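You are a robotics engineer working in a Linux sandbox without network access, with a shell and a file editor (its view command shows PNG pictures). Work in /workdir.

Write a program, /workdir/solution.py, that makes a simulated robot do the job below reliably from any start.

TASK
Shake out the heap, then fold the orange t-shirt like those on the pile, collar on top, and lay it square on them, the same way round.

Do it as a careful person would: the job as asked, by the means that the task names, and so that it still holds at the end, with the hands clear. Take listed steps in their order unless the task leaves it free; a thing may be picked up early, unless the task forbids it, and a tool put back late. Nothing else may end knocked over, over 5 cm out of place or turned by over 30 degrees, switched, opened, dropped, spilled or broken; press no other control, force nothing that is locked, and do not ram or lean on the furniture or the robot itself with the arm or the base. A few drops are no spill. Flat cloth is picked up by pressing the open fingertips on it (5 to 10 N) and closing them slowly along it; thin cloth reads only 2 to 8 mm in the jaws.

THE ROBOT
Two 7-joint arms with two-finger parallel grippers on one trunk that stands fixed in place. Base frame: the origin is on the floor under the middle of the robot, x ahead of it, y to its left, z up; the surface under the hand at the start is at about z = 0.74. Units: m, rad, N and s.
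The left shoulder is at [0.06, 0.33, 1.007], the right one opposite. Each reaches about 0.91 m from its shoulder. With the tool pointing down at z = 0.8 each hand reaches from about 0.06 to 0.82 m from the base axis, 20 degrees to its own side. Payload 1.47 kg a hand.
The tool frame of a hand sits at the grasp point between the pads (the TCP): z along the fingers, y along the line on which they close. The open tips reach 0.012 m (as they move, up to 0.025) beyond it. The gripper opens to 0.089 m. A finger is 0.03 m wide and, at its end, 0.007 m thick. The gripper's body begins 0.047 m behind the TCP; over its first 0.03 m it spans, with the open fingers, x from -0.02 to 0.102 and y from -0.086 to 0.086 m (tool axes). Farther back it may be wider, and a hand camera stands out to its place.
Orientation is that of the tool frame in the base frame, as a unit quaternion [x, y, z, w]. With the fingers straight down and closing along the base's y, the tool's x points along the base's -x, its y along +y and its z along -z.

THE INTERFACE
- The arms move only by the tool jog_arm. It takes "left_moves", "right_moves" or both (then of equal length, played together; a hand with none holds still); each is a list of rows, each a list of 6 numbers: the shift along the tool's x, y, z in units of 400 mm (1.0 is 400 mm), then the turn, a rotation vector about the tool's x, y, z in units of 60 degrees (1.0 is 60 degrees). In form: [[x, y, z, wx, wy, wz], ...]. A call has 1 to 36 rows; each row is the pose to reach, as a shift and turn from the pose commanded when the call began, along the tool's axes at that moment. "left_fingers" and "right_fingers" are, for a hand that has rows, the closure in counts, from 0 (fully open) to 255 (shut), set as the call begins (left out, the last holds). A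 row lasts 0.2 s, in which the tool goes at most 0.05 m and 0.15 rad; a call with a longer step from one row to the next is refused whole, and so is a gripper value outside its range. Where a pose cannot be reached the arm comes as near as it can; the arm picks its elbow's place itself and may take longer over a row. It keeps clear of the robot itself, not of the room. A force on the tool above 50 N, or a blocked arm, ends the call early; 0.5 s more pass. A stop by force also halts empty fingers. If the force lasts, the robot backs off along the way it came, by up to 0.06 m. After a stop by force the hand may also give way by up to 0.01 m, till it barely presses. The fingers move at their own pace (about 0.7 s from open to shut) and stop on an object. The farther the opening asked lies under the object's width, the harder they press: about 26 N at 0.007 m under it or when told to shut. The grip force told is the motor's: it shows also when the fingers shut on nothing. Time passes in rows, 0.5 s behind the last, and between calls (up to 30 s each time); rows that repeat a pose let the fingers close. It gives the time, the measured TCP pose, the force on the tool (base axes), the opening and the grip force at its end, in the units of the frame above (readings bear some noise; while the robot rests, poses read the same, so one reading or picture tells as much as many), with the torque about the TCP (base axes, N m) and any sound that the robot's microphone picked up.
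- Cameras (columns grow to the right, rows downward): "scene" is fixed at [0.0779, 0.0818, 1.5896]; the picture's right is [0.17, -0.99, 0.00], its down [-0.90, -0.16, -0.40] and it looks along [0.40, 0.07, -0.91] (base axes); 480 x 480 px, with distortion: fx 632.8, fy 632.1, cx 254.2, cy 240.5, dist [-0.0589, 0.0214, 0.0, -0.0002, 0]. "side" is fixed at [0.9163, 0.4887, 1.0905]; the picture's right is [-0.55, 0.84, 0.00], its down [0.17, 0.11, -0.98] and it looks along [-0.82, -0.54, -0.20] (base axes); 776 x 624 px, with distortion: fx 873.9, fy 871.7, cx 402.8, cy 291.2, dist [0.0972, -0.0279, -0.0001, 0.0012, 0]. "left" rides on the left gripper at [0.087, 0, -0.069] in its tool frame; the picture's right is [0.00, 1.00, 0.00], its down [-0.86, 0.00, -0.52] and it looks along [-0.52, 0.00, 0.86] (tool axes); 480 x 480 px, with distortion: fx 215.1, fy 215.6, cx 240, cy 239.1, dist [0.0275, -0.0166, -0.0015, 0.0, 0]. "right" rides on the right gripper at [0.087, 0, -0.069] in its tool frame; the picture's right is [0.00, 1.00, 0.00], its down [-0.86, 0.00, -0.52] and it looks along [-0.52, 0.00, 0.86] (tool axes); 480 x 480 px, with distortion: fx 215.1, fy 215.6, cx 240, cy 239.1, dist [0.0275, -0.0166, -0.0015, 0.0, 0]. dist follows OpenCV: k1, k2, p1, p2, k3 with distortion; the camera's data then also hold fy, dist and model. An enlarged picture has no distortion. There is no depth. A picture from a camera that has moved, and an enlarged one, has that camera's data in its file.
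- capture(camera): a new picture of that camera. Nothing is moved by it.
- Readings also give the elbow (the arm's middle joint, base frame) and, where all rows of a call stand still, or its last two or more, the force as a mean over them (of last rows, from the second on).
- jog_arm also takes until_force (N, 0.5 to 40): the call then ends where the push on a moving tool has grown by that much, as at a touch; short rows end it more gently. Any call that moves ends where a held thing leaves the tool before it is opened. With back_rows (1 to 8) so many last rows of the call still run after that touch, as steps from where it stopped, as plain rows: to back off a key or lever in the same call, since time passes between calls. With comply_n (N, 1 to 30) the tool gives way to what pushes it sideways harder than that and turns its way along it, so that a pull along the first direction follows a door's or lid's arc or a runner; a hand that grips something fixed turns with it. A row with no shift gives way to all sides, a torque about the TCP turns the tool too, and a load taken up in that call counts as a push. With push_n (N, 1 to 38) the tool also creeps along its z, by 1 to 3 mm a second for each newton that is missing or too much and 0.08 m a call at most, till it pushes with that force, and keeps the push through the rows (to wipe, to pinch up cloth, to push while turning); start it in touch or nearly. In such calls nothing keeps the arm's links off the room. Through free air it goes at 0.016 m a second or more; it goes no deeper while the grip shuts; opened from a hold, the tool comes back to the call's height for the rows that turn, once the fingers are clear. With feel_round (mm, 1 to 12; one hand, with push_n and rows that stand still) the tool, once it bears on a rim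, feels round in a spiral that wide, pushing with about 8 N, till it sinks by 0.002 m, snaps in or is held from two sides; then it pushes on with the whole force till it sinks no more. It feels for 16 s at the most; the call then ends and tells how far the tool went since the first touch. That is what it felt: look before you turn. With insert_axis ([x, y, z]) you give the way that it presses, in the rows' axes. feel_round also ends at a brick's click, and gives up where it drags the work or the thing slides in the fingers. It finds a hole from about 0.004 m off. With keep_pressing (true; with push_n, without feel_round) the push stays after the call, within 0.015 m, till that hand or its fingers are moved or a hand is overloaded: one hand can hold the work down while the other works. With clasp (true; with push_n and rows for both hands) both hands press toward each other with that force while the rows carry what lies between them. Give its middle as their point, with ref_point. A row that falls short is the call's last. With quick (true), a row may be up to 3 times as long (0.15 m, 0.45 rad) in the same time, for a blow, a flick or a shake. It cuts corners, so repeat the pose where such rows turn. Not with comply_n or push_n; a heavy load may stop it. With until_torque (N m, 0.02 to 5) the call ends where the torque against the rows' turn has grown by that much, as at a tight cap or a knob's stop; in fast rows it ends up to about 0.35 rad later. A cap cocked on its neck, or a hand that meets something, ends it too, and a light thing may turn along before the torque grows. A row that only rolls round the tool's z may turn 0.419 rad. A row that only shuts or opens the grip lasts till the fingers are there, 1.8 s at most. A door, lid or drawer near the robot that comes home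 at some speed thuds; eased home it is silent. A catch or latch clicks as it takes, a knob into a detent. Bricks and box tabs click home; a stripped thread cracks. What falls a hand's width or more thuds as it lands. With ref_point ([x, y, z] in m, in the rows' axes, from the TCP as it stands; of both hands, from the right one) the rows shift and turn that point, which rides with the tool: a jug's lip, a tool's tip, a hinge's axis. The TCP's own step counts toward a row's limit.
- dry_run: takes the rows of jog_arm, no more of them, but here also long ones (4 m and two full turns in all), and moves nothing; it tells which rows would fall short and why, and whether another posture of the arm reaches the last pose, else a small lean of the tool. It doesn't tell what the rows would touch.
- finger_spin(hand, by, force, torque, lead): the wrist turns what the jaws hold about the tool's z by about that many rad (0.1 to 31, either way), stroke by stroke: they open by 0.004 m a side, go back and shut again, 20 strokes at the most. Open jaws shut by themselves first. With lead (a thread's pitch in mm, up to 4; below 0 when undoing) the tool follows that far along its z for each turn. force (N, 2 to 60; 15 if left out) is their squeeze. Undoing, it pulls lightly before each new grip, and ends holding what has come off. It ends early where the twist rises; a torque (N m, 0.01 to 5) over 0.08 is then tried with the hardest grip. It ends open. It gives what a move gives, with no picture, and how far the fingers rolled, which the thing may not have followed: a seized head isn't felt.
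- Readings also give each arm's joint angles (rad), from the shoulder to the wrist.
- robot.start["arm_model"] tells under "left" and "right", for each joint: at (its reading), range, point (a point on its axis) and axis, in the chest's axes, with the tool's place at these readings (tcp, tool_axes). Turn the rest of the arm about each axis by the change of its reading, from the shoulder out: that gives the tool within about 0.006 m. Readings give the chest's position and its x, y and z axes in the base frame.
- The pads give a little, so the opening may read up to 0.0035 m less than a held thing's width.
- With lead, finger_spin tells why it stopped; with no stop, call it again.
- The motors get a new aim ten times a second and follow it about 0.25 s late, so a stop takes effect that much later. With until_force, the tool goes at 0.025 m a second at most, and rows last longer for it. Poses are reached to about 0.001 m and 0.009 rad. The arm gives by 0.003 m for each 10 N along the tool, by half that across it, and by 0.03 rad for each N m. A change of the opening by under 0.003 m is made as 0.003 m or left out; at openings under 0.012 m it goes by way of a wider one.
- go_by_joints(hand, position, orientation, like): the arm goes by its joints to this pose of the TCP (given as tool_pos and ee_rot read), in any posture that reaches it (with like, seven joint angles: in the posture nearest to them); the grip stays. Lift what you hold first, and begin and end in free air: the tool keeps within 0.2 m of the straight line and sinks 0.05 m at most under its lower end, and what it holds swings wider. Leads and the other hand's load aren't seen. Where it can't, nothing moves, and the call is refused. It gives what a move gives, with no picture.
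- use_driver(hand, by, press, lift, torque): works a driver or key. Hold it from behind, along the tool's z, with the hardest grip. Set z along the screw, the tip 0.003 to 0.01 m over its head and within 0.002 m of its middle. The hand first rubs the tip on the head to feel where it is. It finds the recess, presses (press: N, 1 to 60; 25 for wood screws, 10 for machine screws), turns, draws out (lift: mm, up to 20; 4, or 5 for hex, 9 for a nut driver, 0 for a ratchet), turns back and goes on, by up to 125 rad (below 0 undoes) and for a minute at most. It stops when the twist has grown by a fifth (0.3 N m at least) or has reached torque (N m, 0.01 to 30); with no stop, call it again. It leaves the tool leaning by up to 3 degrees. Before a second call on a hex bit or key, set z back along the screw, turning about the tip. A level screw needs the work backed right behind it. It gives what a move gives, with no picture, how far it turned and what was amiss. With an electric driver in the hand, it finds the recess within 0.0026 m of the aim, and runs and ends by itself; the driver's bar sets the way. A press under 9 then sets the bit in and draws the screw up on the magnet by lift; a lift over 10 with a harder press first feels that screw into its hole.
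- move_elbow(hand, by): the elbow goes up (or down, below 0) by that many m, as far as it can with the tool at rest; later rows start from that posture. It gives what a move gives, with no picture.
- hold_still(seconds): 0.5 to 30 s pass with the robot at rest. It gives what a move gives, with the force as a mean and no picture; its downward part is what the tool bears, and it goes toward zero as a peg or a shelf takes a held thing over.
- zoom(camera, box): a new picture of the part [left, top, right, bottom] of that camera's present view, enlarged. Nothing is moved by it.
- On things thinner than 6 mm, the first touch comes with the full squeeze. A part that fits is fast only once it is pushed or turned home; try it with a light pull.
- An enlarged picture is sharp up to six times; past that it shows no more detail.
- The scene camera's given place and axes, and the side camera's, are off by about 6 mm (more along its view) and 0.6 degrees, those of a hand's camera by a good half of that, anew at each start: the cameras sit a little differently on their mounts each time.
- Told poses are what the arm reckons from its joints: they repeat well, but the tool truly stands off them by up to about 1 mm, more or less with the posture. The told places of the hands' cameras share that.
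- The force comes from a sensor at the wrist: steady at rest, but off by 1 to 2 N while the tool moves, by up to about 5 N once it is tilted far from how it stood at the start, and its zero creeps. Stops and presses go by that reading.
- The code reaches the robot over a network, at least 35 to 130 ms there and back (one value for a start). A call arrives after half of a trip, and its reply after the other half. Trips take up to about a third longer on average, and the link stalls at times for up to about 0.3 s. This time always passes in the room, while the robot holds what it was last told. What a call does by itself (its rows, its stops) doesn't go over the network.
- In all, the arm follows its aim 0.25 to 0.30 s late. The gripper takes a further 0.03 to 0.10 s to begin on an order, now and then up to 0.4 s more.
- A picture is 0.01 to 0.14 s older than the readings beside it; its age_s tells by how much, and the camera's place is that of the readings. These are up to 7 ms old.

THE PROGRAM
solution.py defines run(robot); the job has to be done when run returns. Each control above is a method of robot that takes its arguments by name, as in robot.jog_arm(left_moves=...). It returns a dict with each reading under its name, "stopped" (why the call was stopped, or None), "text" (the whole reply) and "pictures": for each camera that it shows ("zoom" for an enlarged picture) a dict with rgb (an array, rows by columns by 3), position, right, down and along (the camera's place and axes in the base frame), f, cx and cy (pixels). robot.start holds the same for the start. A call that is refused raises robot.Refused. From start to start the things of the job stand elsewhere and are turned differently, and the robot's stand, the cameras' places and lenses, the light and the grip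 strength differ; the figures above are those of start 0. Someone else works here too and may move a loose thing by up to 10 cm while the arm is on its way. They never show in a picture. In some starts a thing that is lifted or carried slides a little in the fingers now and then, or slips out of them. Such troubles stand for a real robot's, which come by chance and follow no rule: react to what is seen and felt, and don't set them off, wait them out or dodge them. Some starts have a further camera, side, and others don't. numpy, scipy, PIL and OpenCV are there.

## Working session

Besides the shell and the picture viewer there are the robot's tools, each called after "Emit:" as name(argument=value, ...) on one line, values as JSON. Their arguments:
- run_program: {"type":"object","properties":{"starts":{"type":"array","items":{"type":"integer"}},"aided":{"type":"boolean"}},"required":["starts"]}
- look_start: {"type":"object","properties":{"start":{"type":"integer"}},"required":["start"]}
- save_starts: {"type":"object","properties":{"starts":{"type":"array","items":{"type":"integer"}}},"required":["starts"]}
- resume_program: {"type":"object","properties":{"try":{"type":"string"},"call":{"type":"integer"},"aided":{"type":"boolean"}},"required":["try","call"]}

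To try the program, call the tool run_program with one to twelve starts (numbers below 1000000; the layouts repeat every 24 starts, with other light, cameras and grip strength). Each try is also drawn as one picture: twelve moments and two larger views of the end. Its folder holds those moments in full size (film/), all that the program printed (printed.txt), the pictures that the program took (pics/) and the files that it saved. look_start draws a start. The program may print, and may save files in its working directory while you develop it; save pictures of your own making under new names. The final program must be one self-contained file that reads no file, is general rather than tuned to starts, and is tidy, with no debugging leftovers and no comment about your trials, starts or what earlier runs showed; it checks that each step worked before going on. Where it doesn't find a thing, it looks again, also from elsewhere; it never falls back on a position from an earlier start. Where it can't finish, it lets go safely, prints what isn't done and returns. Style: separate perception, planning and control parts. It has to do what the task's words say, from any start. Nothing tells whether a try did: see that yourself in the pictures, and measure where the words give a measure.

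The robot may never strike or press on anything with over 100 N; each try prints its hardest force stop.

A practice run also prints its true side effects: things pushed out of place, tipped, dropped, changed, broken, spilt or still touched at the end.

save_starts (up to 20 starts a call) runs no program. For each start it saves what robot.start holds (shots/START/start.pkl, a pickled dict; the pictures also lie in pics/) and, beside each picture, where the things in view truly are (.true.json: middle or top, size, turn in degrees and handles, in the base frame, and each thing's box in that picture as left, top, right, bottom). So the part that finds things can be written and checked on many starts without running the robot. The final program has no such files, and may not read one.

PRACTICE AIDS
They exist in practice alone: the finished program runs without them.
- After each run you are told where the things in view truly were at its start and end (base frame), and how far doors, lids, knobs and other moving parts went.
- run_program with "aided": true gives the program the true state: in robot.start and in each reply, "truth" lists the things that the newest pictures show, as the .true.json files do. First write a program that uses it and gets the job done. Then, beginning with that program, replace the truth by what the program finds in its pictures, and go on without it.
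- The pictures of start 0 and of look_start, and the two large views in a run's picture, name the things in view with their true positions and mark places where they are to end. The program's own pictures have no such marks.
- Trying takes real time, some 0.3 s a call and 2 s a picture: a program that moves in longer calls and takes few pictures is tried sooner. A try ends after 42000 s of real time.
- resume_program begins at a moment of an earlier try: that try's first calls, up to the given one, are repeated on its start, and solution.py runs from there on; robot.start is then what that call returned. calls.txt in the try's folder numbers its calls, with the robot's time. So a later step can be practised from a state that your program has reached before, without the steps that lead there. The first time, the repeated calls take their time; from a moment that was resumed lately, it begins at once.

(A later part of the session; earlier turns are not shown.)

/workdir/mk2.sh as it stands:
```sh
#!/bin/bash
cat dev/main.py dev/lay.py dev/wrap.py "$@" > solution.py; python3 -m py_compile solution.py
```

```bash
cd /workdir && sed -n 760,1060p dev/main.py
```

```text
        above = reaching("right", pose(place, 0.13, heading(place - SHOULDER["right"][:2])), level=True)
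        self.move({"left": parked("left", place), "right": above}, 0.04)
        self.move({"right": shifted(above, up=-0.125)}, level=True, until_force=4)
        return self.at["right"][2] - TABLE_Z

    def picture(self, hand, box=(0, 0, 480, 480)):
        return self.robot.zoom(camera=hand, box=list(box))["pictures"]["zoom"]

    def look_from(self, goals):
        """Lifts the hands clear of the cloth and takes them to their poses."""
        self.move({hand: [shifted(self.at[hand], up=max(0.0, TABLE_Z + 0.13 - self.at[hand][2])), goal]
                   for hand, goal in goals.items()})
        self.right_elbows(HANDS)
        self.trail = []

    def look(self, place, yaw=0.0):
        """A picture from above the place, with the other hand out of the way."""
        hand = "left" if place[1] > 0.22 else "right"
        self.look_from({hand: view_pose(place, VIEW_HEIGHT, yaw), OTHER[hand]: parked(OTHER[hand], place)})
        picture = self.picture(hand, (90, 0, 390, 300))
        return {**picture, "position": picture["position"] - np.append(self.camera_error, 0) * (hand == "right")}


# ---------------------------------------------------------------- the job

class Stage(enum.IntEnum):
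    """What the last step should have made of the shirt."""
    HEAP = 0
    HEM_LEFT = 1
    FLAT = 2
    ONE_SIDE = 3
    STRIP = 4
    UNTIDY = 5
    LAID = 6


LEFT_TO_DO = {
    Stage.HEAP: "the shirt is not shaken out, folded or laid on the pile",
    Stage.HEM_LEFT: "the shirt is not spread flat, folded or laid on the pile",
    Stage.FLAT: "the shirt is not folded or laid on the pile",
    Stage.ONE_SIDE: "the shirt is only partly folded, and not on the pile",
    Stage.STRIP: "the shirt is only partly folded, and not on the pile",
    Stage.UNTIDY: "the shirt lies on the pile, but not neatly",
}


class Job:
    """Looks at the shirt before each step, and goes back to shaking it out where a step has not worked."""

    def __init__(self, robot):
        self.arms = Arms(robot)
        self.stage = Stage.HEAP
        self.table = self.site = None
        self.pile = self.top = self.print_area = None
        self.home = None            # where the pile stood, once it has been pushed
        self.place = self.shirt = None      # where the shirt should be, and how it was last seen
        self.held = []              # where the corners that it was last shaken by were put down
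        self.hem_shakes = 0

    # looking

    def scan(self):
        """Finds the table, and returns the middles of the shirt and the pile, looking from several places."""
        for x, left, right in ((0.53, 0.25, -0.33), (0.66, 0.1, -0.5), (0.45, 0.45, -0.1)):
            self.arms.look_from({hand: view_pose(np.array([x, y]), 0.54) for hand, y in zip(HANDS, (left, right))})
            view = overview({hand: self.arms.picture(hand) for hand in HANDS})
            self.table = self.table or find_table(view)
            blobs = view.blobs(self.table)[:2]
            if len(blobs) >= (2 if self.stage < Stage.UNTIDY else 1):
                blobs.sort(key=squareness if self.pile is None else lambda blob: -norm(blob.centre - self.pile.centre))
                return blobs[0].centre, blobs[-1].centre
        raise Trouble("the shirt and the pile are not both to be seen")

    def cloth_on_pile(self, place, height, yaw=0.0):
        """The cloth at the place, seen at that height above the table; looks again if it lies elsewhere."""
        for _ in range(3):
            blobs = top_view(self.arms.look(place, yaw), place, height).blobs(self.table)
            blob = min(blobs, key=lambda blob: norm(blob.centre - place), default=None)
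            if blob and norm(blob.centre - place) < 0.06:
                return blob
            place = blob.centre if blob and norm(blob.centre - place) < 0.16 else self.scan()[1]
        raise Trouble("the pile is not to be seen")

    def survey(self):
        """Finds the shirt and measures the pile. Two views of the pile tell the camera's error."""
        self.arms.release(HANDS, OPEN)
        self.place, place = self.scan()
        self.top = self.arms.feel_height(place)
        if self.top < 0.02:
            raise Trouble("the pile is not where it was seen")
        turned, blob = (self.cloth_on_pile(place, self.top - 0.008, yaw) for yaw in (-math.pi / 2, 0.0))
        error = camera_error(blob.centre, turned.centre)
        self.arms.camera_error = error * (norm(error) < 0.015)
        pile = folded_box(blob)
        self.pile, self.print_area = pile._replace(centre=pile.centre - self.arms.camera_error), blob.printed

    def see_pile(self, expected):
        height = self.top + (0.015 if self.stage > Stage.STRIP else -0.008)
        seen = squared_box(self.cloth_on_pile(expected.centre, height), expected.angle)
        self.pile = self.pile._replace(centre=seen.centre, angle=seen.angle)

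    def see_shirt(self):
        for _ in range(3):
            view = top_view(self.arms.look(self.place), self.place)
            view.hide(self.pile.corners(), self.top, 0.012)
            blobs = view.blobs(self.table)
            if blobs and norm(blobs[0].centre - self.place) < 0.09:
                self.shirt = blobs[0]
                return self.shirt
            self.place = blobs[0].centre if blobs else self.scan()[0]
        raise Trouble("the shirt is not to be seen")

    def check_unmoved(self):
        """Makes sure, from where the hands are, that no cloth lies where there was none."""
        view = top_view(self.arms.picture("right"), self.shirt.centre, cell=0.002)
        view.hide(self.shirt.outline, 0.06 if self.stage < Stage.FLAT else 0.025, 0.018)
        view.hide(self.pile.corners(), self.top, 0.02)
        if view.orange_area(self.table) > 0.001:
            self.see_pile(self.pile)
            raise Trouble("something has been moved")

    # the pile

    def slide_pile(self, goal):
        """Pushes the board sideways to the goal."""
        for pushes in range(3):
            if abs(self.pile.local(goal.centre)[1]) < (0.025 if pushes else 0.015):
                break
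            self.home = self.home or self.pile
            make = push_path(self.pile, goal)
            self.arms.move({"right": [make(0, 0.02, 0.2), make(0, 0.02)]}, OPEN, level=True)
            self.arms.move({"right": [make(part) for part in np.linspace(0, 1, 5)]}, step=0.025, level=True)
            self.arms.move({"right": [make(1, 0.02), make(1, 0.02, 0.14)]}, level=True)
            self.see_pile(goal)

    def make_room(self):
        """Sets the pile aside if it is in the way, and plans where to work."""
        if pile_aside(self.pile, self.table) is not self.pile:
            self.see_pile(self.pile)
            self.slide_pile(pile_aside(self.home or self.pile, self.table))
        self.site = plan_site(self.table, self.pile)

    def pile_is_home(self):
        return self.home is None or norm(self.pile.centre - self.home.centre) < 0.045 and \
            abs(self.pile.angle - self.home.angle) < 0.45

    def put_pile_back(self):
        if self.home:
            self.slide_pile(self.home)

    # the shirt

    def take(self, grips, opening, first=None, **options):
        self.arms.move(ready_poses(grips, first))
        self.check_unmoved()
        if first:
            self.arms.pinch_in_line(grips, first, opening)
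        else:
            self.arms.pinch(grips, opening, **options)

    def carry(self, place, goal, height, level=0.0):
        """Draws the shirt by one place on it to the goal, carried at that height."""
        arms = self.arms
        hand, grip = lone_grip(place)
        arms.move({hand: shifted(grip, up=0.2), OTHER[hand]: parked(OTHER[hand], goal)})
        arms.pinch({hand: grip}, 0.04, thickness=level)
        over = goal - SIDE[hand] * 0.6 * height * Y
        arms.move({hand: [shifted(grip, up=height), pose(over, height, grip[3]), pose(goal, 0.015, grip[3])]})
        arms.release([hand], 0.05)
        self.place = goal

    def shake_by_ends(self, ends):
        arms, site = self.arms, self.site
        grips = end_grips(ends)
        middle = np.array([site.sideways[0] - 0.04, site.flat[1]])
        for hand, grip in grips.items():
            if too_far(hand, grip):
                return self.carry(grip[:2], middle + 0.1 * (grip[:2] - middle) / norm(grip[:2] - middle), 0.02)
        apart = grips["left"][:2] - grips["right"][:2]
        self.take(grips, 0.04, "right" if apart[1] < 0.01 and apart[0] > 0.25 else None, above=0.13)
        half = max(0.12, norm(apart) / 2 - 0.015)
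        arms.move({hand: [shifted(arms.at[hand], up=0.08), hung_by_ends(hand, middle, 0.40, 0, half)] for hand in HANDS})
        arms.move(sideways_lay(site, middle, arms.shake(4, max(0.01, 0.24 - half))))
        arms.release(HANDS, 0.06)
        self.stage, self.place = Stage.HEM_LEFT, site.sideways - 0.13 * Y
        self.held, self.hem_shakes = [arms.at[hand][:2] for hand in HANDS], 0
        arms.move({"left": [shifted(arms.at["left"], 0.03 * Y, 0.07), shifted(arms.at["left"], 0.25 * Y, 0.17)],
                   "right": [shifted(arms.at["right"], up=0.07), shifted(arms.at["right"], -0.1 * (X + Y), 0.2)]})

    def shake_by_hem(self, hem):
        arms = self.arms
        grips = hem_grips(hem)
        self.take(grips, 0.032, "right" if hem.angle < -0.8 else None)
        make, half = hung_by_hem(hem, grips), hem.width / 2 - 0.024
        start, middle = hem.at(0.12, 0), np.array([self.site.far - SWING, self.site.flat[1]])
        arms.move(both(make, *((start + (middle - start) * k, 0.18 + 0.3 * k, k, half) for k in np.linspace(0, 1, 5))))
        arms.flick(flat_lay(self.site, make, arms.shake(1.5, 0.035)))
        arms.release(HANDS, 0.042)
        self.stage, self.place = Stage.FLAT, self.site.flat + 0.2 * X
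        self.held, self.hem_shakes = [arms.at[hand][:2] for hand in HANDS], self.hem_shakes + 1

    def fold_under(self, line, side, end):
        """Folds one side under along the line; the fold ends that far inside of where the line was."""
        arms = self.arms
        out = side * perp(unit(line.angle))
        grips, first = line_grips(line.at(0.032 - line.length / 2, 0), line.at(line.length / 2 - 0.063, 0))
        self.take(grips, 0.04, first)
        arms.move(tuck_path(grips, first, out, end))
        self.stage = Stage.ONE_SIDE if side > 0 else Stage.STRIP
        self.place = line.centre - out * (end + 0.09)
        for hand in (OTHER[first], first):
            lowered, away = tuck_release(hand, grips[hand], first, out, end)
            arms.move({hand: lowered})
            arms.release([hand], 0.02)
            arms.move({hand: away})

    def fold_left(self, body, width):
        """The fold is drawn out to smooth it, and as far as the pile needs the room."""
        drag = max(self.site.strip - body.centre[1] - 0.028, min(FIRST_DRAG, self.table.left - body.centre[1] - 0.13))
        self.fold_under(body._replace(centre=body.at(0, width / 2 - 0.0085)), 1, -drag)

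    def fold_right(self, edge, width):
        """No drag here, as that would undo the first fold."""
        self.fold_under(edge._replace(centre=edge.at(0, 0.005 - width)), -1, 0.008)

    def lay_on_pile(self, strip):
        arms = self.arms
        self.see_pile(self.pile)
        self.slide_pile(pile_stand(self.pile, self.home or self.pile, self.top, strip, self.table))
        self.take({hand: reaching(hand, across(strip, hand, -0.006, 0.0), level=True) for hand in HANDS},
                  HALF_OPEN, thickness=0.002)
        path = pile_lay(self.pile, self.top)
        arms.move({hand: [shifted(arms.at[hand], up=0.3), path[hand][0]] for hand in HANDS})
        arms.move(path)
        arms.release(HANDS, 0.025)
        self.stage = Stage.UNTIDY
        back = -0.035 * unit(self.pile.angle)
        arms.move({hand: [shifted(arms.at[hand], back, 0.015), shifted(arms.at[hand], back + SIDE[hand] * 0.03 * Y, 0.1)]
                   for hand in HANDS})
        if lies_neatly(self.cloth_on_pile(self.pile.centre, self.top + 0.015), self.pile):
            self.stage = Stage.LAID

    def take_off_pile(self):
        """Takes an untidy shirt back to the table by a shoulder."""
        self.make_room()
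        self.carry(self.pile.at(self.pile.length / 2 - 0.015, 0.3 * self.pile.width),
                   self.site.flat + 0.15 * X - 0.1 * Y, 0.42, self.top + 0.003)
        self.stage, self.held = Stage.HEAP, []

    def step(self):
        """Does the next thing that the shirt, as it is seen to lie, calls for."""
        if self.pile is None:
            self.survey()
        if self.stage == Stage.UNTIDY:
            return self.take_off_pile()
        blob, width = self.see_shirt(), self.pile.width - NARROWER
        strip = self.stage == Stage.STRIP and folded_strip(blob, width)
        if strip:
            return self.lay_on_pile(strip)
        edge = self.stage == Stage.ONE_SIDE and first_fold(blob, width)
        if edge:
            return self.fold_right(edge, width)
        self.make_room()
        body = self.stage >= Stage.FLAT and flat_shirt(blob)
        face_up, worn_out = blob.printed >= min(0.0005, 0.3 * self.print_area), self.hem_shakes >= 3
        in_place = body and norm(body.at(-body.length / 2, 0) - self.site.flat) < 0.08
        if in_place and face_up and body.length > (1.7 if worn_out else 1.77) * self.pile.length:
            return self.fold_left(body, width)
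        if body and (worn_out or not face_up):
            return self.shake_by_ends(cuffs(blob, body))
        hem = self.stage > Stage.HEAP and not worn_out and find_hem(blob, Y if self.stage == Stage.HEM_LEFT else -X)
        if hem:
            return self.shake_by_hem(hem)
        return self.shake_by_ends(loose_ends(blob, self.table, self.held))

    def tried(self, action):
        """Runs the action; if it goes wrong, lets go safely."""
        try:
            action()
            return True
        except (Trouble, self.arms.robot.Refused) as why:
            print("A step did not work:", why)
            self.arms.back_out()
            return False

    def do(self):
        """Returns what is not done."""
        for steps_left in range(MOST_STEPS, 0, -1):
            if self.stage == Stage.LAID or self.stage == Stage.UNTIDY and steps_left < MOST_STEPS / 2:
                break
            self.tried(self.step)
        if not self.tried(self.put_pile_back):
            self.tried(lambda: (self.see_pile(self.pile), self.put_pile_back()))
        undone = [LEFT_TO_DO[self.stage]] if self.stage in LEFT_TO_DO else []
        return undone + ["the pile is not back in its place"] * (not self.pile_is_home())


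def run(robot):
    undone = Job(robot).do()
    print("Not done: " + "; ".join(undone) if undone else "The shirt lies folded on the pile.")
```

```bash
cd /workdir && cat dev/fake2.py | head -80; cat dev/wrap.py; cat dev/t7.py
```

```text
"""kinematic stand-in with a drawn world: catches python errors and over-long rows in main.py"""
import sys,os,pickle,glob,math,numpy as np,cv2,inspect
sys.path.insert(0,'/workdir/dev'); from fake import Fake; from lay import LAY
sys.path.insert(0,'/workdir'); import solution as S
def shirt(hem,ang,w=.305,l=.43,left=True,right=True,cut=(None,None)):
    B=S.Box(np.array(hem),ang); a=cut[0] or w/2; b=cut[1] or w/2
    P=[(0,a)]+([(l-.17,a),(l-.19,a+.04),(l-.11,a+.08)] if left else [])+[(l-.03,a),(l,.05),(l,-.05),(l-.03,-b)]+([(l-.11,-b-.08),(l-.19,-b-.04),(l-.17,-b)] if right else [])+[(0,-b)]
    return np.array([B.at(*p) for p in P])
def pile(c,a):
    B=S.Box(np.array(c),a); return np.array([B.at(*p) for p in ((-.11,.09),(.085,.09),(.11,.03),(.11,-.03),(.085,-.09),(-.11,-.09))])
class F(Fake):
    def __init__(s,n):
        super().__init__(n); L=LAY[n%24]; s.pile=(L['pile'],L['pyaw']); s.cloth=None; s.carried=False
    def jog_arm(s,**k):
        r=super().jog_arm(**k); r['stopped']=None
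        fs=[x.function for x in inspect.stack()]
        if 'carry' in fs: s.carried=True
        if 'feel_height' in fs and 'until_force' in k: s.st['right_tool_pos'][2]+=.048; r=dict(s.st,stopped='force')
        if 'shake' in fs and 'until_force' in k and 'shake_by_ends' in fs:
            s.st['left_tool_pos'][1]-=.045; s.st['right_tool_pos'][1]+=.045; r=dict(s.st,stopped='force')
        return r
    def zoom(s,camera,box):
        st={f.function:f.frame.f_locals for f in inspect.stack()}
        if 'scan' in st: return super().zoom(camera,box)
        job=st['do']['self']; L=LAY[s.n%24]; G=S.Stage
        if 'slide_pile' in st: g=st['slide_pile']['goal']; s.pile=(g.centre,g.angle)
        if job.stage in (G.ONE_SIDE,G.STRIP):
            y=job.site.strip; s.cloth=shirt((job.site.flat[0],y),0,left=False,right=job.stage==G.ONE_SIDE,cut=(.084,None if job.stage==G.ONE_SIDE else .084))
        elif job.stage==G.FLAT: s.cloth=shirt(job.site.flat,0.02)
        elif job.stage==G.HEM_LEFT: s.cloth=shirt(job.site.sideways,-1.55,l=.32,left=False,right=False)
        elif job.stage==G.HEAP:
            a,b=np.array(L['s2']),np.array(L['s3']); B=S.Box((a+b)/2,S.heading(a-b))
            if s.carried: B=B._replace(centre=np.array([.58,.18]))
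            s.cloth=np.array([B.at(*p) for p in ((.105,0),(.07,.05),(0,.08),(-.07,.06),(-.105,0),(-.06,-.05),(0,-.08),(.07,-.05))])
        else: s.cloth=np.zeros((3,2))+5
        from scipy.spatial.transform import Rotation as R
        M=R.from_quat(s.st[camera+'_ee_rot']).as_matrix(); pos=s.st[camera+'_tool_pos']+M@[.087,0,-.069]
        k=480/(box[2]-box[0]); p=dict(position=pos,right=M@[0,1,0],down=M@[-.857,0,-.515],along=M@[-.515,0,.857],f=215*k,cx=(240-box[0])*k,cy=(240-box[1])*k)
        im=np.zeros((480,480,3),'u1')+np.array([110,120,135],'u1')
        for P,z in ((s.cloth,.745),(pile(*s.pile),.785)):
            d=np.c_[P,np.full(len(P),z)]-pos; dz=d@p['along']
            if dz.min()>0.02: cv2.fillPoly(im,[np.c_[d@p['right']/dz*p['f']+p['cx'],d@p['down']/dz*p['f']+p['cy']].round().astype('i4')],(200,95,70))
        p['rgb']=im; return dict(s.st,pictures={'zoom':p})
    def capture(s,camera): return dict(s.st,pictures={camera:s.start['pictures']['scene']})
def measured(self,hand,orig=S.Arms.measured):
    p=orig(self,hand)
    if hasattr(self,'want'): p[3]=self.want.get(hand,p[3])+S.wrap(p[3]-self.want.get(hand,p[3]))
    return p
if __name__=='__main__':
    os.makedirs('/tmp/f',exist_ok=True); os.chdir('/tmp/f')
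    import importlib
    for n in sys.argv[1:]:
        importlib.reload(S); open('log.txt','w'); f=F(int(n)); S.run(f); L=open('log.txt').read()
        print(n,round(f.st['t']),L[L.find('TROUBLE'):][-400:] if 'TROUBLE' in L else 'ok',[l for l in L.splitlines() if l.startswith(('PRINT','UNDONE'))][:3])


# ================= practice wrapper
import inspect as _inspect, pickle as _pickle, traceback as _tb


def _say(*a):
    with open('log.txt', 'a') as f:
        f.write(' '.join(map(str, a)) + '\n')


def _r(v, n=3):
    return np.round(np.array(v, float), n).tolist()


class _Proxy:
    def __init__(s, robot):
        s._r, s.start, s.Refused, s.n, s.k = robot, robot.start, robot.Refused, 0, 0
        s.side = 'side' in robot.start['pictures']
        s.film = True

    def _where(s):
        names = [f.function for f in _inspect.stack()[2:12] if f.filename == __file__ and not f.function.startswith(('<', '_'))]
        return '/'.join(n for n in names[::-1] if n not in ('run', 'do', 'play', 'call', 'EXPERIMENT', 'tried', 'step', 'traced', 'picture', 'look_from'))

    def snap(s, tag, cams):
        cams = [c for c in cams if c != 'side' or s.side]
        for cam in cams:
            if cam == 'side' and not s.side:
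                continue
            s.n += 1
            p = s._r.capture(camera=cam)['pictures'][cam]
            cv2.imwrite(f'{tag}_{cam}.jpg', p['rgb'][..., ::-1])

    def __getattr__(s, name):
        def call(**k):
            w = s._where()
            try:
                r = getattr(s._r, name)(**k)
            except s._r.Refused as e:
                _say('REFUSED', name, w, str(e)[:200]); raise
            s.n += 1
            if name in ('zoom', 'capture'):
                s.k += 1
                p = r['pictures'].get('zoom') or r['pictures'][k['camera']]
                _pickle.dump((p, r.get('truth')), open(f'v{s.k:02d}.pkl', 'wb'))
                _say(f'{s.n} PIC v{s.k:02d}', w, [(x['name'], _r(x['centre']), _r(x['size']) if 'size' in x else '') for x in r.get('truth') or [] if 'orange' in x['name']])
                return r
            line = f"{s.n} t{r['t']:.0f} {w} {name if name != 'jog_arm' else ''}"
            for h in HANDS:
                if h + '_moves' in k or k.get('hand') == h:
                    q = r[h + '_joint angles']
                    line += f" |{h[0].upper()} {_r(r[h + '_tool_pos'])} F{_r(r[h + '_force'], 0)} g{r[h + '_finger_gap'] * 1000:.1f} q3 {q[2]:.1f} q7 {q[6]:.1f}"
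            _say(line)
            if r['stopped'] or 'reach' in r['text'] or 'meet' in r['text']:
                _say('   STOP', r['stopped'], '|', ' '.join(l for l in r['text'].splitlines() if not l.startswith(('left_', 'right_', 't:', 'chest')))[:300])
            if s.film and name == 'jog_arm' and (min(r['left_finger_gap'], r['right_finger_gap']) < 0.015) and 'pinch' not in w:
                s.snap(f'f{s.n:03d}', ['scene', 'side'])
            return r
        return call


def _layout(robot):
    j = _r(robot.start['left_joint angles'] + robot.start['right_joint angles'], 2)
    for x in robot.start.get('truth') or []:
        if x['name'] == 'orange t-shirt':
            return min(LAY, key=lambda n: norm(np.array(LAY[n]['c']) - x['centre'][:2]))


def _trace(cls, *names):
    for name in names:
        def make(f, name=name):
            def traced(*a, **k):
                out = f(*a, **k)
                show = out
                if isinstance(out, Blob):
                    show = ('blob', _r(out.centre), round(out.area, 4))
                elif isinstance(out, Box):
                    show = ('box', _r(out.centre), _r(out[1:]))
                _say('  =', name, show, [('box', _r(x.centre), _r(x[1:])) for x in a if isinstance(x, Box)])
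                return out
            return traced
        if cls is None:
            globals()[name] = make(globals()[name])
        else:
            setattr(cls, name, make(getattr(cls, name)))


def run(robot):
    n = _layout(robot)
    globals().update(VARIANTS.get(n, {}))
    _say('layout', n, VARIANTS.get(n))
    _trace(None, *TRACE)
    _trace(TopView, 'orange_area'); _trace(Arms, 'feel_height', 'shake')
    globals()['print'] = lambda *a: _say('PRINT', *a)
    proxy = _Proxy(robot)
    try:
        EXPERIMENT(proxy)
        _say('END ok')
    except Exception:
        _say('TROUBLE', _tb.format_exc()[-700:])
    try:
        proxy.snap('end', ['scene', 'side'])
    except Exception:
        pass


TRACE = ['find_table', 'plan_site', 'folded_box', 'find_hem', 'flat_shirt', 'first_fold', 'folded_strip', 'pile_stand', 'camera_error', 'lies_neatly']
VARIANTS = {}


def EXPERIMENT(robot):
    _say('UNDONE', Job(robot).do())


def _after_lay(job):
    arms, pile = job.arms, job.pile
    arms.robot.film = False
    try:
        arms.move({h: shifted(arms.at[h], up=0.05) for h in HANDS})
        arms.move({h: pose(pile.at(0, SIDE[h] * 0.2), 0.13, pile.angle + SIDE[h] * 1.57, -SIDE[h] * 0.45 * perp(unit(pile.angle))) for h in HANDS}, OPEN)
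        for h in HANDS:
            arms.robot.n += 1
            cv2.imwrite(f'sideview_{h}.jpg', arms.robot._r.zoom(camera=h, box=[90, 20, 390, 320])['pictures']['zoom']['rgb'][..., ::-1])
        arms.move({h: shifted(arms.at[h], up=0.1) for h in HANDS})
    except (Trouble, arms.robot.Refused) as e:
        _say('sideview failed', e)
    arms.robot.film = True


_cop = Job.cloth_on_pile


def _cop2(self, *a):
    if _inspect.stack()[1].function == 'lay_on_pile':
        _after_lay(self)
    return _cop(self, *a)


Job.cloth_on_pile = _cop2
import sys,re,pickle
sys.path.insert(0,'/workdir/dev')
from main import *; from lay import LAY
from t5 import get,edges,I
def pics(d,key):
    return [int(re.search(r'v(\d\d)',l).group(1)) for l in open(d+'/log.txt') if 'PIC' in l and key in l]
if __name__=='__main__':
  for d in sys.argv[1:]:
    n=int(d.split('start')[1])%24; L=LAY[n]; T=Table(L['near'],L['left'])
    v=pics(d,' lay_on_pile/cloth_on_pile')
    if not v: continue
    print(re.sub(r"'|HALF_|SWINGS.*",'',open(d+'/log.txt').readline().strip()))
    p,s,P=get(d,v[0]); c=np.array(P['centre'][:2]); B=Box(c,math.radians(P['yaw']+90),.218,.18)
    b=min(TopView(p,c-.33,c+.33,.068).blobs(T),key=lambda b:norm(b.centre-c)); e=edges(b,B,(-.09,-.03,.03,.07))
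    loc=B.local(b.outline)
    m=re.search(r"lies_neatly (\w+) \[\('box', \[(.*?)\], \[(.*?)\]",open(d+'/log.txt').read())
    S=Box(np.array(eval(m.group(2))),*eval(m.group(3)))
    print(d[-2:],m.group(1),'L',e[0],'R',e[1],'len',I([loc[:,0].min(),loc[:,0].max()]),'collar',I(B.local(collar_point(b,B.angle))),'neck',I(B.local(np.array(s['neck'][:2]))),'seenpile',I(B.local(S.centre)),round(S.angle-B.angle,3),'ptp',I(np.ptp(S.local(b.outline),axis=0)))
    print('     corners',[I(B.local(np.array(q[:2]))) for q in s['corners']],'hem',[I(B.local(np.array(q[:2]))) for q in s['own_corners']],round(s['top_z']*1000-793))
```

```bash
cd /workdir && ./mk2.sh && timeout 500 python3 dev/fake2.py 0 1 2 3 4 5 6 7 8 9 10 11 12 13 14 15 16 17 18 19 20 21 22 23 2>&1 | cut -c1-250 | tail -30
```

```text
0 279 ok ['UNDONE []']
1 195 ok ['UNDONE []']
2 211 ok ['UNDONE []']
3 201 ok ['UNDONE []']
4 223 ok ['UNDONE []']
5 177 ok ['UNDONE []']
6 206 ok ['UNDONE []']
7 232 ok ['UNDONE []']
8 181 ok ['UNDONE []']
9 227 ok ['UNDONE []']
10 209 ok ['UNDONE []']
11 194 ok ['UNDONE []']
12 216 ok ['UNDONE []']
13 215 ok ['UNDONE []']
14 246 ok ['UNDONE []']
15 191 ok ['UNDONE []']
16 259 ok ['UNDONE []']
17 191 ok ['UNDONE []']
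18 206 ok ['UNDONE []']
19 200 ok ['UNDONE []']
20 281 ok ['UNDONE []']
21 229 ok ['UNDONE []']
22 193 ok ['UNDONE []']
23 216 ok ['UNDONE []']
```

```bash
cd /workdir && cp dev/main.py solution.py && cp dev/main.py dev/main_023.py
```

```text
(no output)
```

Emit:
run_program(starts=[240,243,244,247,248,250,253,254,257,258,261,263], aided=false)

```text
start 240: the program ran to its end; ended at 247 s after 110 calls; force stops 0; side effects: none; picture: runs/023_start240/film.png
truly, at the start (base frame, m): orange t-shirt middle [0.394, 0.091, 0.772], its own corners (two of the hem, then the upper outer ends) [[0.414, 0.014, 0.741], [0.392, 0.084, 0.741], [0.482, 0.158, 0.741], [0.329, 0.023, 0.741]], the middle of its top edge [0.401, 0.178, 0.745], 21% lying open; folded orange t-shirt middle [0.497, -0.347, 0.783], turned -79.0 degrees; folded orange t-shirt middle [0.495, -0.351, 0.762], turned -80.0 degrees; pile board middle [0.492, -0.351, 0.746], turned -80.0 degrees
truly, at the end (base frame, m): orange t-shirt middle [0.488, -0.343, 0.808], its own corners (two of the hem, then the upper outer ends) [[0.578, -0.288, 0.796], [0.579, -0.357, 0.805], [0.547, -0.323, 0.813], [0.528, -0.363, 0.808]], the middle of its top edge [0.591, -0.31, 0.795], 26% lying open; folded orange t-shirt middle [0.499, -0.339, 0.783], turned -77.0 degrees; folded orange t-shirt middle [0.497, -0.342, 0.762], turned -78.0 degrees; pile board middle [0.493, -0.342, 0.746], turned -78.0 degrees
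The shirt lies folded on the pile.

start 243: the program ran to its end; ended at 238 s after 110 calls; force stops 0; side effects: none; picture: runs/023_start243/film.png
truly, at the start (base frame, m): orange t-shirt middle [0.5, -0.076, 0.772], its own corners (two of the hem, then the upper outer ends) [[0.508, -0.154, 0.741], [0.496, -0.082, 0.741], [0.596, -0.022, 0.741], [0.425, -0.134, 0.741]], the middle of its top edge [0.518, 0.009, 0.745], 20% lying open; folded orange t-shirt middle [0.505, -0.523, 0.783], turned -102.0 degrees; folded orange t-shirt middle [0.501, -0.525, 0.762], turned -104.0 degrees; pile board middle [0.499, -0.524, 0.746], turned -103.0 degrees
truly, at the end (base frame, m): orange t-shirt middle [0.496, -0.519, 0.809], its own corners (two of the hem, then the upper outer ends) [[0.582, -0.501, 0.809], [0.586, -0.586, 0.798], [0.545, -0.492, 0.82], [0.545, -0.557, 0.808]], the middle of its top edge [0.601, -0.544, 0.795], 26% lying open; folded orange t-shirt middle [0.505, -0.516, 0.783], turned -101.0 degrees; folded orange t-shirt middle [0.501, -0.518, 0.762], turned -102.0 degrees; pile board middle [0.499, -0.516, 0.746], turned -102.0 degrees
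The shirt lies folded on the pile.

start 244: the program ran to its end; ended at 237 s after 110 calls; force stops 0; side effects: none; picture: runs/023_start244/film.png
truly, at the start (base frame, m): orange t-shirt middle [0.378, -0.086, 0.772], its own corners (two of the hem, then the upper outer ends) [[0.394, -0.164, 0.741], [0.376, -0.094, 0.741], [0.469, -0.023, 0.741], [0.31, -0.152, 0.741]], the middle of its top edge [0.388, 0.0, 0.745], 20% lying open; folded orange t-shirt middle [0.415, -0.535, 0.783], turned -74.0 degrees; folded orange t-shirt middle [0.413, -0.539, 0.762], turned -76.0 degrees; pile board middle [0.41, -0.539, 0.746], turned -75.0 degrees
truly, at the end (base frame, m): orange t-shirt middle [0.405, -0.528, 0.809], its own corners (two of the hem, then the upper outer ends) [[0.487, -0.459, 0.803], [0.495, -0.537, 0.82], [0.427, -0.48, 0.821], [0.452, -0.541, 0.803]], the middle of its top edge [0.509, -0.5, 0.796], 26% lying open; folded orange t-shirt middle [0.413, -0.529, 0.762], turned -74.0 degrees; pile board middle [0.41, -0.529, 0.746], turned -73.0 degrees
The shirt lies folded on the pile.

start 247: the program ran to its end; ended at 238 s after 110 calls; force stops 0; side effects: none; picture: runs/023_start247/film.png
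truly, at the start (base frame, m): orange t-shirt middle [0.434, -0.052, 0.772], its own corners (two of the hem, then the upper outer ends) [[0.406, -0.126, 0.741], [0.428, -0.056, 0.741], [0.544, -0.047, 0.741], [0.341, -0.07, 0.741]], the middle of its top edge [0.488, 0.016, 0.745], 20% lying open; folded orange t-shirt middle [0.435, -0.423, 0.783], turned -100.0 degrees; folded orange t-shirt middle [0.432, -0.425, 0.762], turned -101.0 degrees; pile board middle [0.429, -0.424, 0.746], turned -100.0 degrees
truly, at the end (base frame, m): orange t-shirt middle [0.425, -0.411, 0.809], its own corners (two of the hem, then the upper outer ends) [[0.53, -0.389, 0.809], [0.513, -0.493, 0.803], [0.461, -0.387, 0.811], [0.464, -0.474, 0.802]], the middle of its top edge [0.538, -0.417, 0.8], 27% lying open; folded orange t-shirt middle [0.439, -0.413, 0.783], turned -97.0 degrees; folded orange t-shirt middle [0.436, -0.415, 0.762], turned -99.0 degrees; pile board middle [0.433, -0.415, 0.746], turned -98.0 degrees
The shirt lies folded on the pile.

start 248: the program ran to its end; ended at 244 s after 109 calls; force stops 0; side effects: none; picture: runs/023_start248/film.png
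truly, at the start (base frame, m): orange t-shirt middle [0.517, -0.058, 0.772], its own corners (two of the hem, then the upper outer ends) [[0.515, -0.138, 0.741], [0.513, -0.065, 0.741], [0.619, -0.017, 0.741], [0.436, -0.107, 0.741]], the middle of its top edge [0.546, 0.023, 0.745], 21% lying open; folded orange t-shirt middle [0.535, -0.471, 0.783], turned -72.0 degrees; folded orange t-shirt middle [0.533, -0.475, 0.762], turned -73.0 degrees; pile board middle [0.53, -0.475, 0.746], turned -73.0 degrees
truly, at the end (base frame, m): orange t-shirt middle [0.529, -0.467, 0.808], its own corners (two of the hem, then the upper outer ends) [[0.612, -0.392, 0.799], [0.63, -0.462, 0.799], [0.561, -0.408, 0.813], [0.582, -0.459, 0.806]], the middle of its top edge [0.631, -0.438, 0.795], 26% lying open; folded orange t-shirt middle [0.533, -0.464, 0.783], turned -71.0 degrees; folded orange t-shirt middle [0.532, -0.468, 0.762], turned -72.0 degrees; pile board middle [0.529, -0.468, 0.746], turned -71.0 degrees
The shirt lies folded on the pile.

start 250: the program ran to its end; ended at 239 s after 105 calls; force stops 0; side effects: none; picture: runs/023_start250/film.png
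truly, at the start (base frame, m): orange t-shirt middle [0.605, -0.088, 0.772], its own corners (two of the hem, then the upper outer ends) [[0.622, -0.165, 0.741], [0.603, -0.095, 0.741], [0.696, -0.024, 0.741], [0.537, -0.153, 0.741]], the middle of its top edge [0.615, -0.001, 0.745], 21% lying open; folded orange t-shirt middle [0.565, -0.483, 0.783], turned -73.0 degrees; folded orange t-shirt middle [0.563, -0.486, 0.762], turned -74.0 degrees; pile board middle [0.56, -0.487, 0.746], turned -73.0 degrees
truly, at the end (base frame, m): orange t-shirt middle [0.554, -0.48, 0.809], its own corners (two of the hem, then the upper outer ends) [[0.621, -0.385, 0.803], [0.641, -0.482, 0.817], [0.606, -0.436, 0.811], [0.606, -0.514, 0.807]], the middle of its top edge [0.657, -0.445, 0.796], 26% lying open; folded orange t-shirt middle [0.564, -0.478, 0.783], turned -72.0 degrees; folded orange t-shirt middle [0.562, -0.481, 0.762], turned -73.0 degrees; pile board middle [0.559, -0.481, 0.746], turned -72.0 degrees
The shirt lies folded on the pile.

start 253: the program ran to its end; ended at 249 s after 112 calls; force stops 0; side effects: none; picture: runs/023_start253/film.png
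truly, at the start (base frame, m): orange t-shirt middle [0.509, -0.079, 0.772], its own corners (two of the hem, then the upper outer ends) [[0.543, -0.151, 0.741], [0.508, -0.086, 0.741], [0.582, 0.004, 0.741], [0.458, -0.158, 0.741]], the middle of its top edge [0.499, 0.007, 0.745], 20% lying open
truly, at the end (base frame, m): orange t-shirt middle [0.544, -0.479, 0.807], its own corners (two of the hem, then the upper outer ends) [[0.658, -0.483, 0.795], [0.611, -0.563, 0.803], [0.597, -0.455, 0.818], [0.589, -0.505, 0.801]], the middle of its top edge [0.651, -0.52, 0.795], 26% lying open; folded orange t-shirt middle [0.551, -0.481, 0.783], turned -113.0 degrees; folded orange t-shirt middle [0.547, -0.482, 0.762], turned -114.0 degrees; pile board middle [0.544, -0.481, 0.746], turned -113.0 degrees
The shirt lies folded on the pile.

start 254: the program ran to its end; ended at 248 s after 110 calls; force stops 0; side effects: none; picture: runs/023_start254/film.png
truly, at the start (base frame, m): orange t-shirt middle [0.463, -0.087, 0.772], its own corners (two of the hem, then the upper outer ends) [[0.448, -0.165, 0.741], [0.458, -0.093, 0.741], [0.57, -0.062, 0.741], [0.375, -0.122, 0.741]], the middle of its top edge [0.504, -0.011, 0.745], 21% lying open; folded orange t-shirt middle [0.509, -0.467, 0.783], turned -107.0 degrees; folded orange t-shirt middle [0.505, -0.469, 0.762], turned -108.0 degrees; pile board middle [0.503, -0.468, 0.746], turned -108.0 degrees
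truly, at the end (base frame, m): orange t-shirt middle [0.504, -0.449, 0.81], its own corners (two of the hem, then the upper outer ends) [[0.592, -0.431, 0.815], [0.574, -0.503, 0.805], [0.557, -0.429, 0.824], [0.525, -0.472, 0.813]], the middle of its top edge [0.613, -0.462, 0.798], 26% lying open; folded orange t-shirt middle [0.513, -0.454, 0.783], turned -106.0 degrees; folded orange t-shirt middle [0.509, -0.456, 0.762], turned -107.0 degrees; pile board middle [0.507, -0.454, 0.746], turned -106.0 degrees
The shirt lies folded on the pile.

start 257: the program ran to its end; ended at 247 s after 104 calls; force stops 0; side effects: none; picture: runs/023_start257/film.png
truly, at the start (base frame, m): orange t-shirt middle [0.45, -0.111, 0.772], its own corners (two of the hem, then the upper outer ends) [[0.47, -0.188, 0.741], [0.448, -0.118, 0.741], [0.538, -0.044, 0.741], [0.385, -0.179, 0.741]], the middle of its top edge [0.457, -0.024, 0.745], 21% lying open; folded orange t-shirt middle [0.493, -0.583, 0.783], turned -96.0 degrees; folded orange t-shirt middle [0.49, -0.585, 0.762], turned -98.0 degrees; pile board middle [0.488, -0.584, 0.746], turned -97.0 degrees
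truly, at the end (base frame, m): orange t-shirt middle [0.481, -0.575, 0.81], its own corners (two of the hem, then the upper outer ends) [[0.591, -0.535, 0.8], [0.572, -0.636, 0.803], [0.538, -0.556, 0.817], [0.481, -0.594, 0.806]], the middle of its top edge [0.588, -0.581, 0.795], 26% lying open; folded orange t-shirt middle [0.49, -0.577, 0.762], turned -96.0 degrees; pile board middle [0.487, -0.576, 0.746], turned -95.0 degrees
The shirt lies folded on the pile.

start 258: the program ran to its end; ended at 233 s after 107 calls; force stops 0; side effects: none; picture: runs/023_start258/film.png
truly, at the start (base frame, m): orange t-shirt middle [0.406, -0.127, 0.772], its own corners (two of the hem, then the upper outer ends) [[0.411, -0.206, 0.741], [0.402, -0.134, 0.741], [0.504, -0.077, 0.741], [0.329, -0.182, 0.741]], the middle of its top edge [0.428, -0.043, 0.745], 21% lying open; folded orange t-shirt middle [0.534, -0.53, 0.783], turned -71.0 degrees; folded orange t-shirt middle [0.532, -0.534, 0.762], turned -72.0 degrees; pile board middle [0.529, -0.534, 0.746], turned -72.0 degrees
truly, at the end (base frame, m): orange t-shirt middle [0.518, -0.521, 0.809], its own corners (two of the hem, then the upper outer ends) [[0.59, -0.427, 0.797], [0.625, -0.52, 0.802], [0.533, -0.484, 0.817], [0.541, -0.518, 0.806]], the middle of its top edge [0.622, -0.49, 0.795], 27% lying open; folded orange t-shirt middle [0.529, -0.522, 0.783], turned -70.0 degrees; folded orange t-shirt middle [0.528, -0.526, 0.762], turned -71.0 degrees; pile board middle [0.525, -0.526, 0.746], turned -70.0 degrees
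The shirt lies folded on the pile.

start 261: the program ran to its end; ended at 246 s after 105 calls; force stops 0; side effects: none; picture: runs/023_start261/film.png
truly, at the start (base frame, m): orange t-shirt middle [0.475, -0.125, 0.772], its own corners (two of the hem, then the upper outer ends) [[0.479, -0.204, 0.741], [0.471, -0.132, 0.741], [0.573, -0.075, 0.741], [0.398, -0.18, 0.741]], the middle of its top edge [0.497, -0.041, 0.745], 20% lying open; folded orange t-shirt middle [0.601, -0.629, 0.783], turned -88.0 degrees; folded orange t-shirt middle [0.599, -0.632, 0.762], turned -90.0 degrees; pile board middle [0.596, -0.632, 0.746], turned -89.0 degrees
truly, at the end (base frame, m): orange t-shirt middle [0.584, -0.624, 0.81], its own corners (two of the hem, then the upper outer ends) [[0.674, -0.57, 0.817], [0.675, -0.687, 0.805], [0.651, -0.625, 0.813], [0.607, -0.62, 0.81]], the middle of its top edge [0.691, -0.608, 0.797], 27% lying open; pile board middle [0.588, -0.621, 0.746], turned -88.0 degrees
The shirt lies folded on the pile.

start 263: the program ran to its end; ended at 243 s after 110 calls; force stops 0; side effects: none; picture: runs/023_start263/film.png
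truly, at the start (base frame, m): orange t-shirt middle [0.379, -0.111, 0.772], its own corners (two of the hem, then the upper outer ends) [[0.403, -0.187, 0.741], [0.377, -0.119, 0.741], [0.463, -0.039, 0.741], [0.318, -0.184, 0.741]], the middle of its top edge [0.381, -0.025, 0.745], 21% lying open; folded orange t-shirt middle [0.567, -0.474, 0.783], turned -84.0 degrees; folded orange t-shirt middle [0.564, -0.477, 0.762], turned -85.0 degrees; pile board middle [0.562, -0.477, 0.746], turned -84.0 degrees
truly, at the end (base frame, m): orange t-shirt middle [0.557, -0.464, 0.809], its own corners (two of the hem, then the upper outer ends) [[0.641, -0.411, 0.795], [0.665, -0.491, 0.801], [0.591, -0.428, 0.811], [0.605, -0.481, 0.806]], the middle of its top edge [0.663, -0.452, 0.799], 25% lying open; pile board middle [0.559, -0.467, 0.746], turned -83.0 degrees
The shirt lies folded on the pile.
```

```bash
cd /workdir; ls runs/023_start240 runs/023_start240/pics runs/023_start240/film; cat runs/023_start240/calls.txt | tail -25 | cut -c1-200; cat dev/mont.py; cat dev/t5.py | head -40
```

```text
runs/023_start240:
calls.txt
film
film.png
pics
printed.txt
solution.py

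runs/023_start240/film:
00_0s.png
01_19s.png
02_36s.png
03_58s.png
04_80s.png
05_93s.png
06_114s.png
07_127s.png
08_154s.png
09_187s.png
10_212s.png
11_247s.png

runs/023_start240/pics:
000_left.json
000_left.png
000_right.json
000_right.png
000_scene.json
000_scene.png
000_side.json
000_side.png
004_zoom.json
004_zoom.png
005_zoom.json
005_zoom.png
012_zoom.json
012_zoom.png
014_zoom.json
014_zoom.png
019_zoom.json
019_zoom.png
022_zoom.json
022_zoom.png
038_zoom.json
038_zoom.png
040_zoom.json
040_zoom.png
062_zoom.json
062_zoom.png
065_zoom.json
065_zoom.png
087_zoom.json
087_zoom.png
090_zoom.json
090_zoom.png
110_zoom.json
110_zoom.png
113_zoom.json
113_zoom.png
119_zoom.json
119_zoom.png
121_zoom.json
121_zoom.png
132_zoom.json
132_zoom.png
138_zoom.json
138_zoom.png
86 196.6 s zoom
87 200.9 s jog_arm
88 201.0 s zoom
89 205.2 s jog_arm
90 206.9 s jog_arm
91 208.3 s jog_arm
92 212.0 s jog_arm
93 212.1 s zoom
94 215.6 s jog_arm
95 215.6 s zoom
96 217.3 s jog_arm
97 218.5 s jog_arm
98 220.8 s jog_arm
99 224.4 s jog_arm
100 227.4 s jog_arm
101 228.4 s jog_arm
102 229.8 s jog_arm
103 233.5 s jog_arm
104 235.2 s go_by_joints
105 235.3 s zoom
106 240.1 s jog_arm
107 241.7 s jog_arm
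108 243.3 s jog_arm
109 247.0 s jog_arm
110 247.1 s zoom
import sys,cv2,numpy as np,os
def mont(files,out,cols=3,size=480):
    ims=[]
    for f in files:
        im=cv2.imread(f) if isinstance(f,str) else f
        k=size/max(im.shape[:2]); im=cv2.resize(im,None,fx=k,fy=k,interpolation=cv2.INTER_AREA if k<1 else cv2.INTER_CUBIC)
        c=np.zeros((size,size,3),np.uint8); c[:im.shape[0],:im.shape[1]]=im[:size,:size]
        if isinstance(f,str): cv2.putText(c,os.path.basename(f)[:-4],(4,16),0,0.55,(0,255,255),2)
        ims.append(c)
    cols=min(cols,len(ims))
    while len(ims)%cols: ims.append(np.zeros_like(ims[0]))
    cv2.imwrite(out,np.vstack([np.hstack(ims[i:i+cols]) for i in range(0,len(ims),cols)]))
if __name__=='__main__':
    mont(sys.argv[3:],'/workdir/view/m.png',int(sys.argv[1]),int(sys.argv[2]))
"""strip measures against the final bundle, all in mm"""
import sys,pickle,glob,re
sys.path.insert(0,'/workdir/dev')
from main import *; from lay import LAY
def get(d,v):
    p,t=pickle.load(open(v if isinstance(v,str) else f'{d}/v{v:02d}.pkl','rb'))
    s=[x for x in t if x['name']=='orange t-shirt']; P=[x for x in t if x['name'].startswith('folded')]
    return p,(s[0] if s else None),(max(P,key=lambda x:x['centre'][2]) if P else None)
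def edges(b,B,st):
    a,c=B.local(b.outline).T
    return [[int(1000*f(c[abs(a-x)<.003])) if (abs(a-x)<.003).any() else 0 for x in st] for f in (np.max,np.min)]
def pic(d,key,last=False):
    L=[l for l in open(d+'/log.txt') if 'PIC' in l and key in l]
    return int(re.search(r'v(\d\d)',L[-1 if last else 0]).group(1)) if L else None
I=lambda v:(np.array(v)*1000).round().astype(int).tolist()
if __name__=='__main__':
  for d in sys.argv[1:]:
    n=int(d.split('start')[1])%24; L=LAY[n]; T=Table(L['near'],L['left'])
    if not pic(d,'lay_on_pile'): continue
    o=d.split('start')[1]
    for v in (pic(d,'fold_under'),pic(d,'fold_under',True)):
        p,s,_=get(d,v); c=np.array(s['centre'][:2]); b=TopView(p,c-.33,c+.33,.005).blobs(T); b=min(b,key=lambda b:norm(b.centre-c))
        oc=np.array(s['own_corners'])[:,:2]; neck=np.array(s['neck'][:2]); 
        if v==pic(d,'fold_under'):
            B=box_round(b.outline,0.); B=box_round(b.outline,side_line(b,B,1,-.4,.35)[0]); B=B._replace(centre=B.at(0,B.local(neck)[1]))
            o+=f" | f1 L{edges(b,B,(-.19,0,.16))[0]} h{I(B.local(oc[:2])[:,1])}"
        else:
            B=strip_box(b,0.); e=edges(b,B,(-.19,0,.16))
            o+=f" | S L{e[0]} R{e[1]} n{I(B.local(neck)[1])} h{I(B.local(oc[:2])[:,1])} c{I(B.local(oc[2:])[:,1])} z{round(s['top_z']*1000-740)}"
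    p,s,P=get(d,pic(d,'lay_on_pile')); c=np.array(P['centre'][:2]); B=Box(c,math.radians(P['yaw']+90))
    b=min(TopView(p,c-.33,c+.33,.068).blobs(T),key=lambda b:norm(b.centre-c)); e=edges(b,B,(-.09,-.03,.03,.07))
    print(o,f"\n      END L{e[0]} R{e[1]} n{I(B.local(np.array(s['neck'][:2])))} len{I([B.local(b.outline)[:,0].min(),B.local(b.outline)[:,0].max()])} z{round(s['top_z']*1000-793)}")
```

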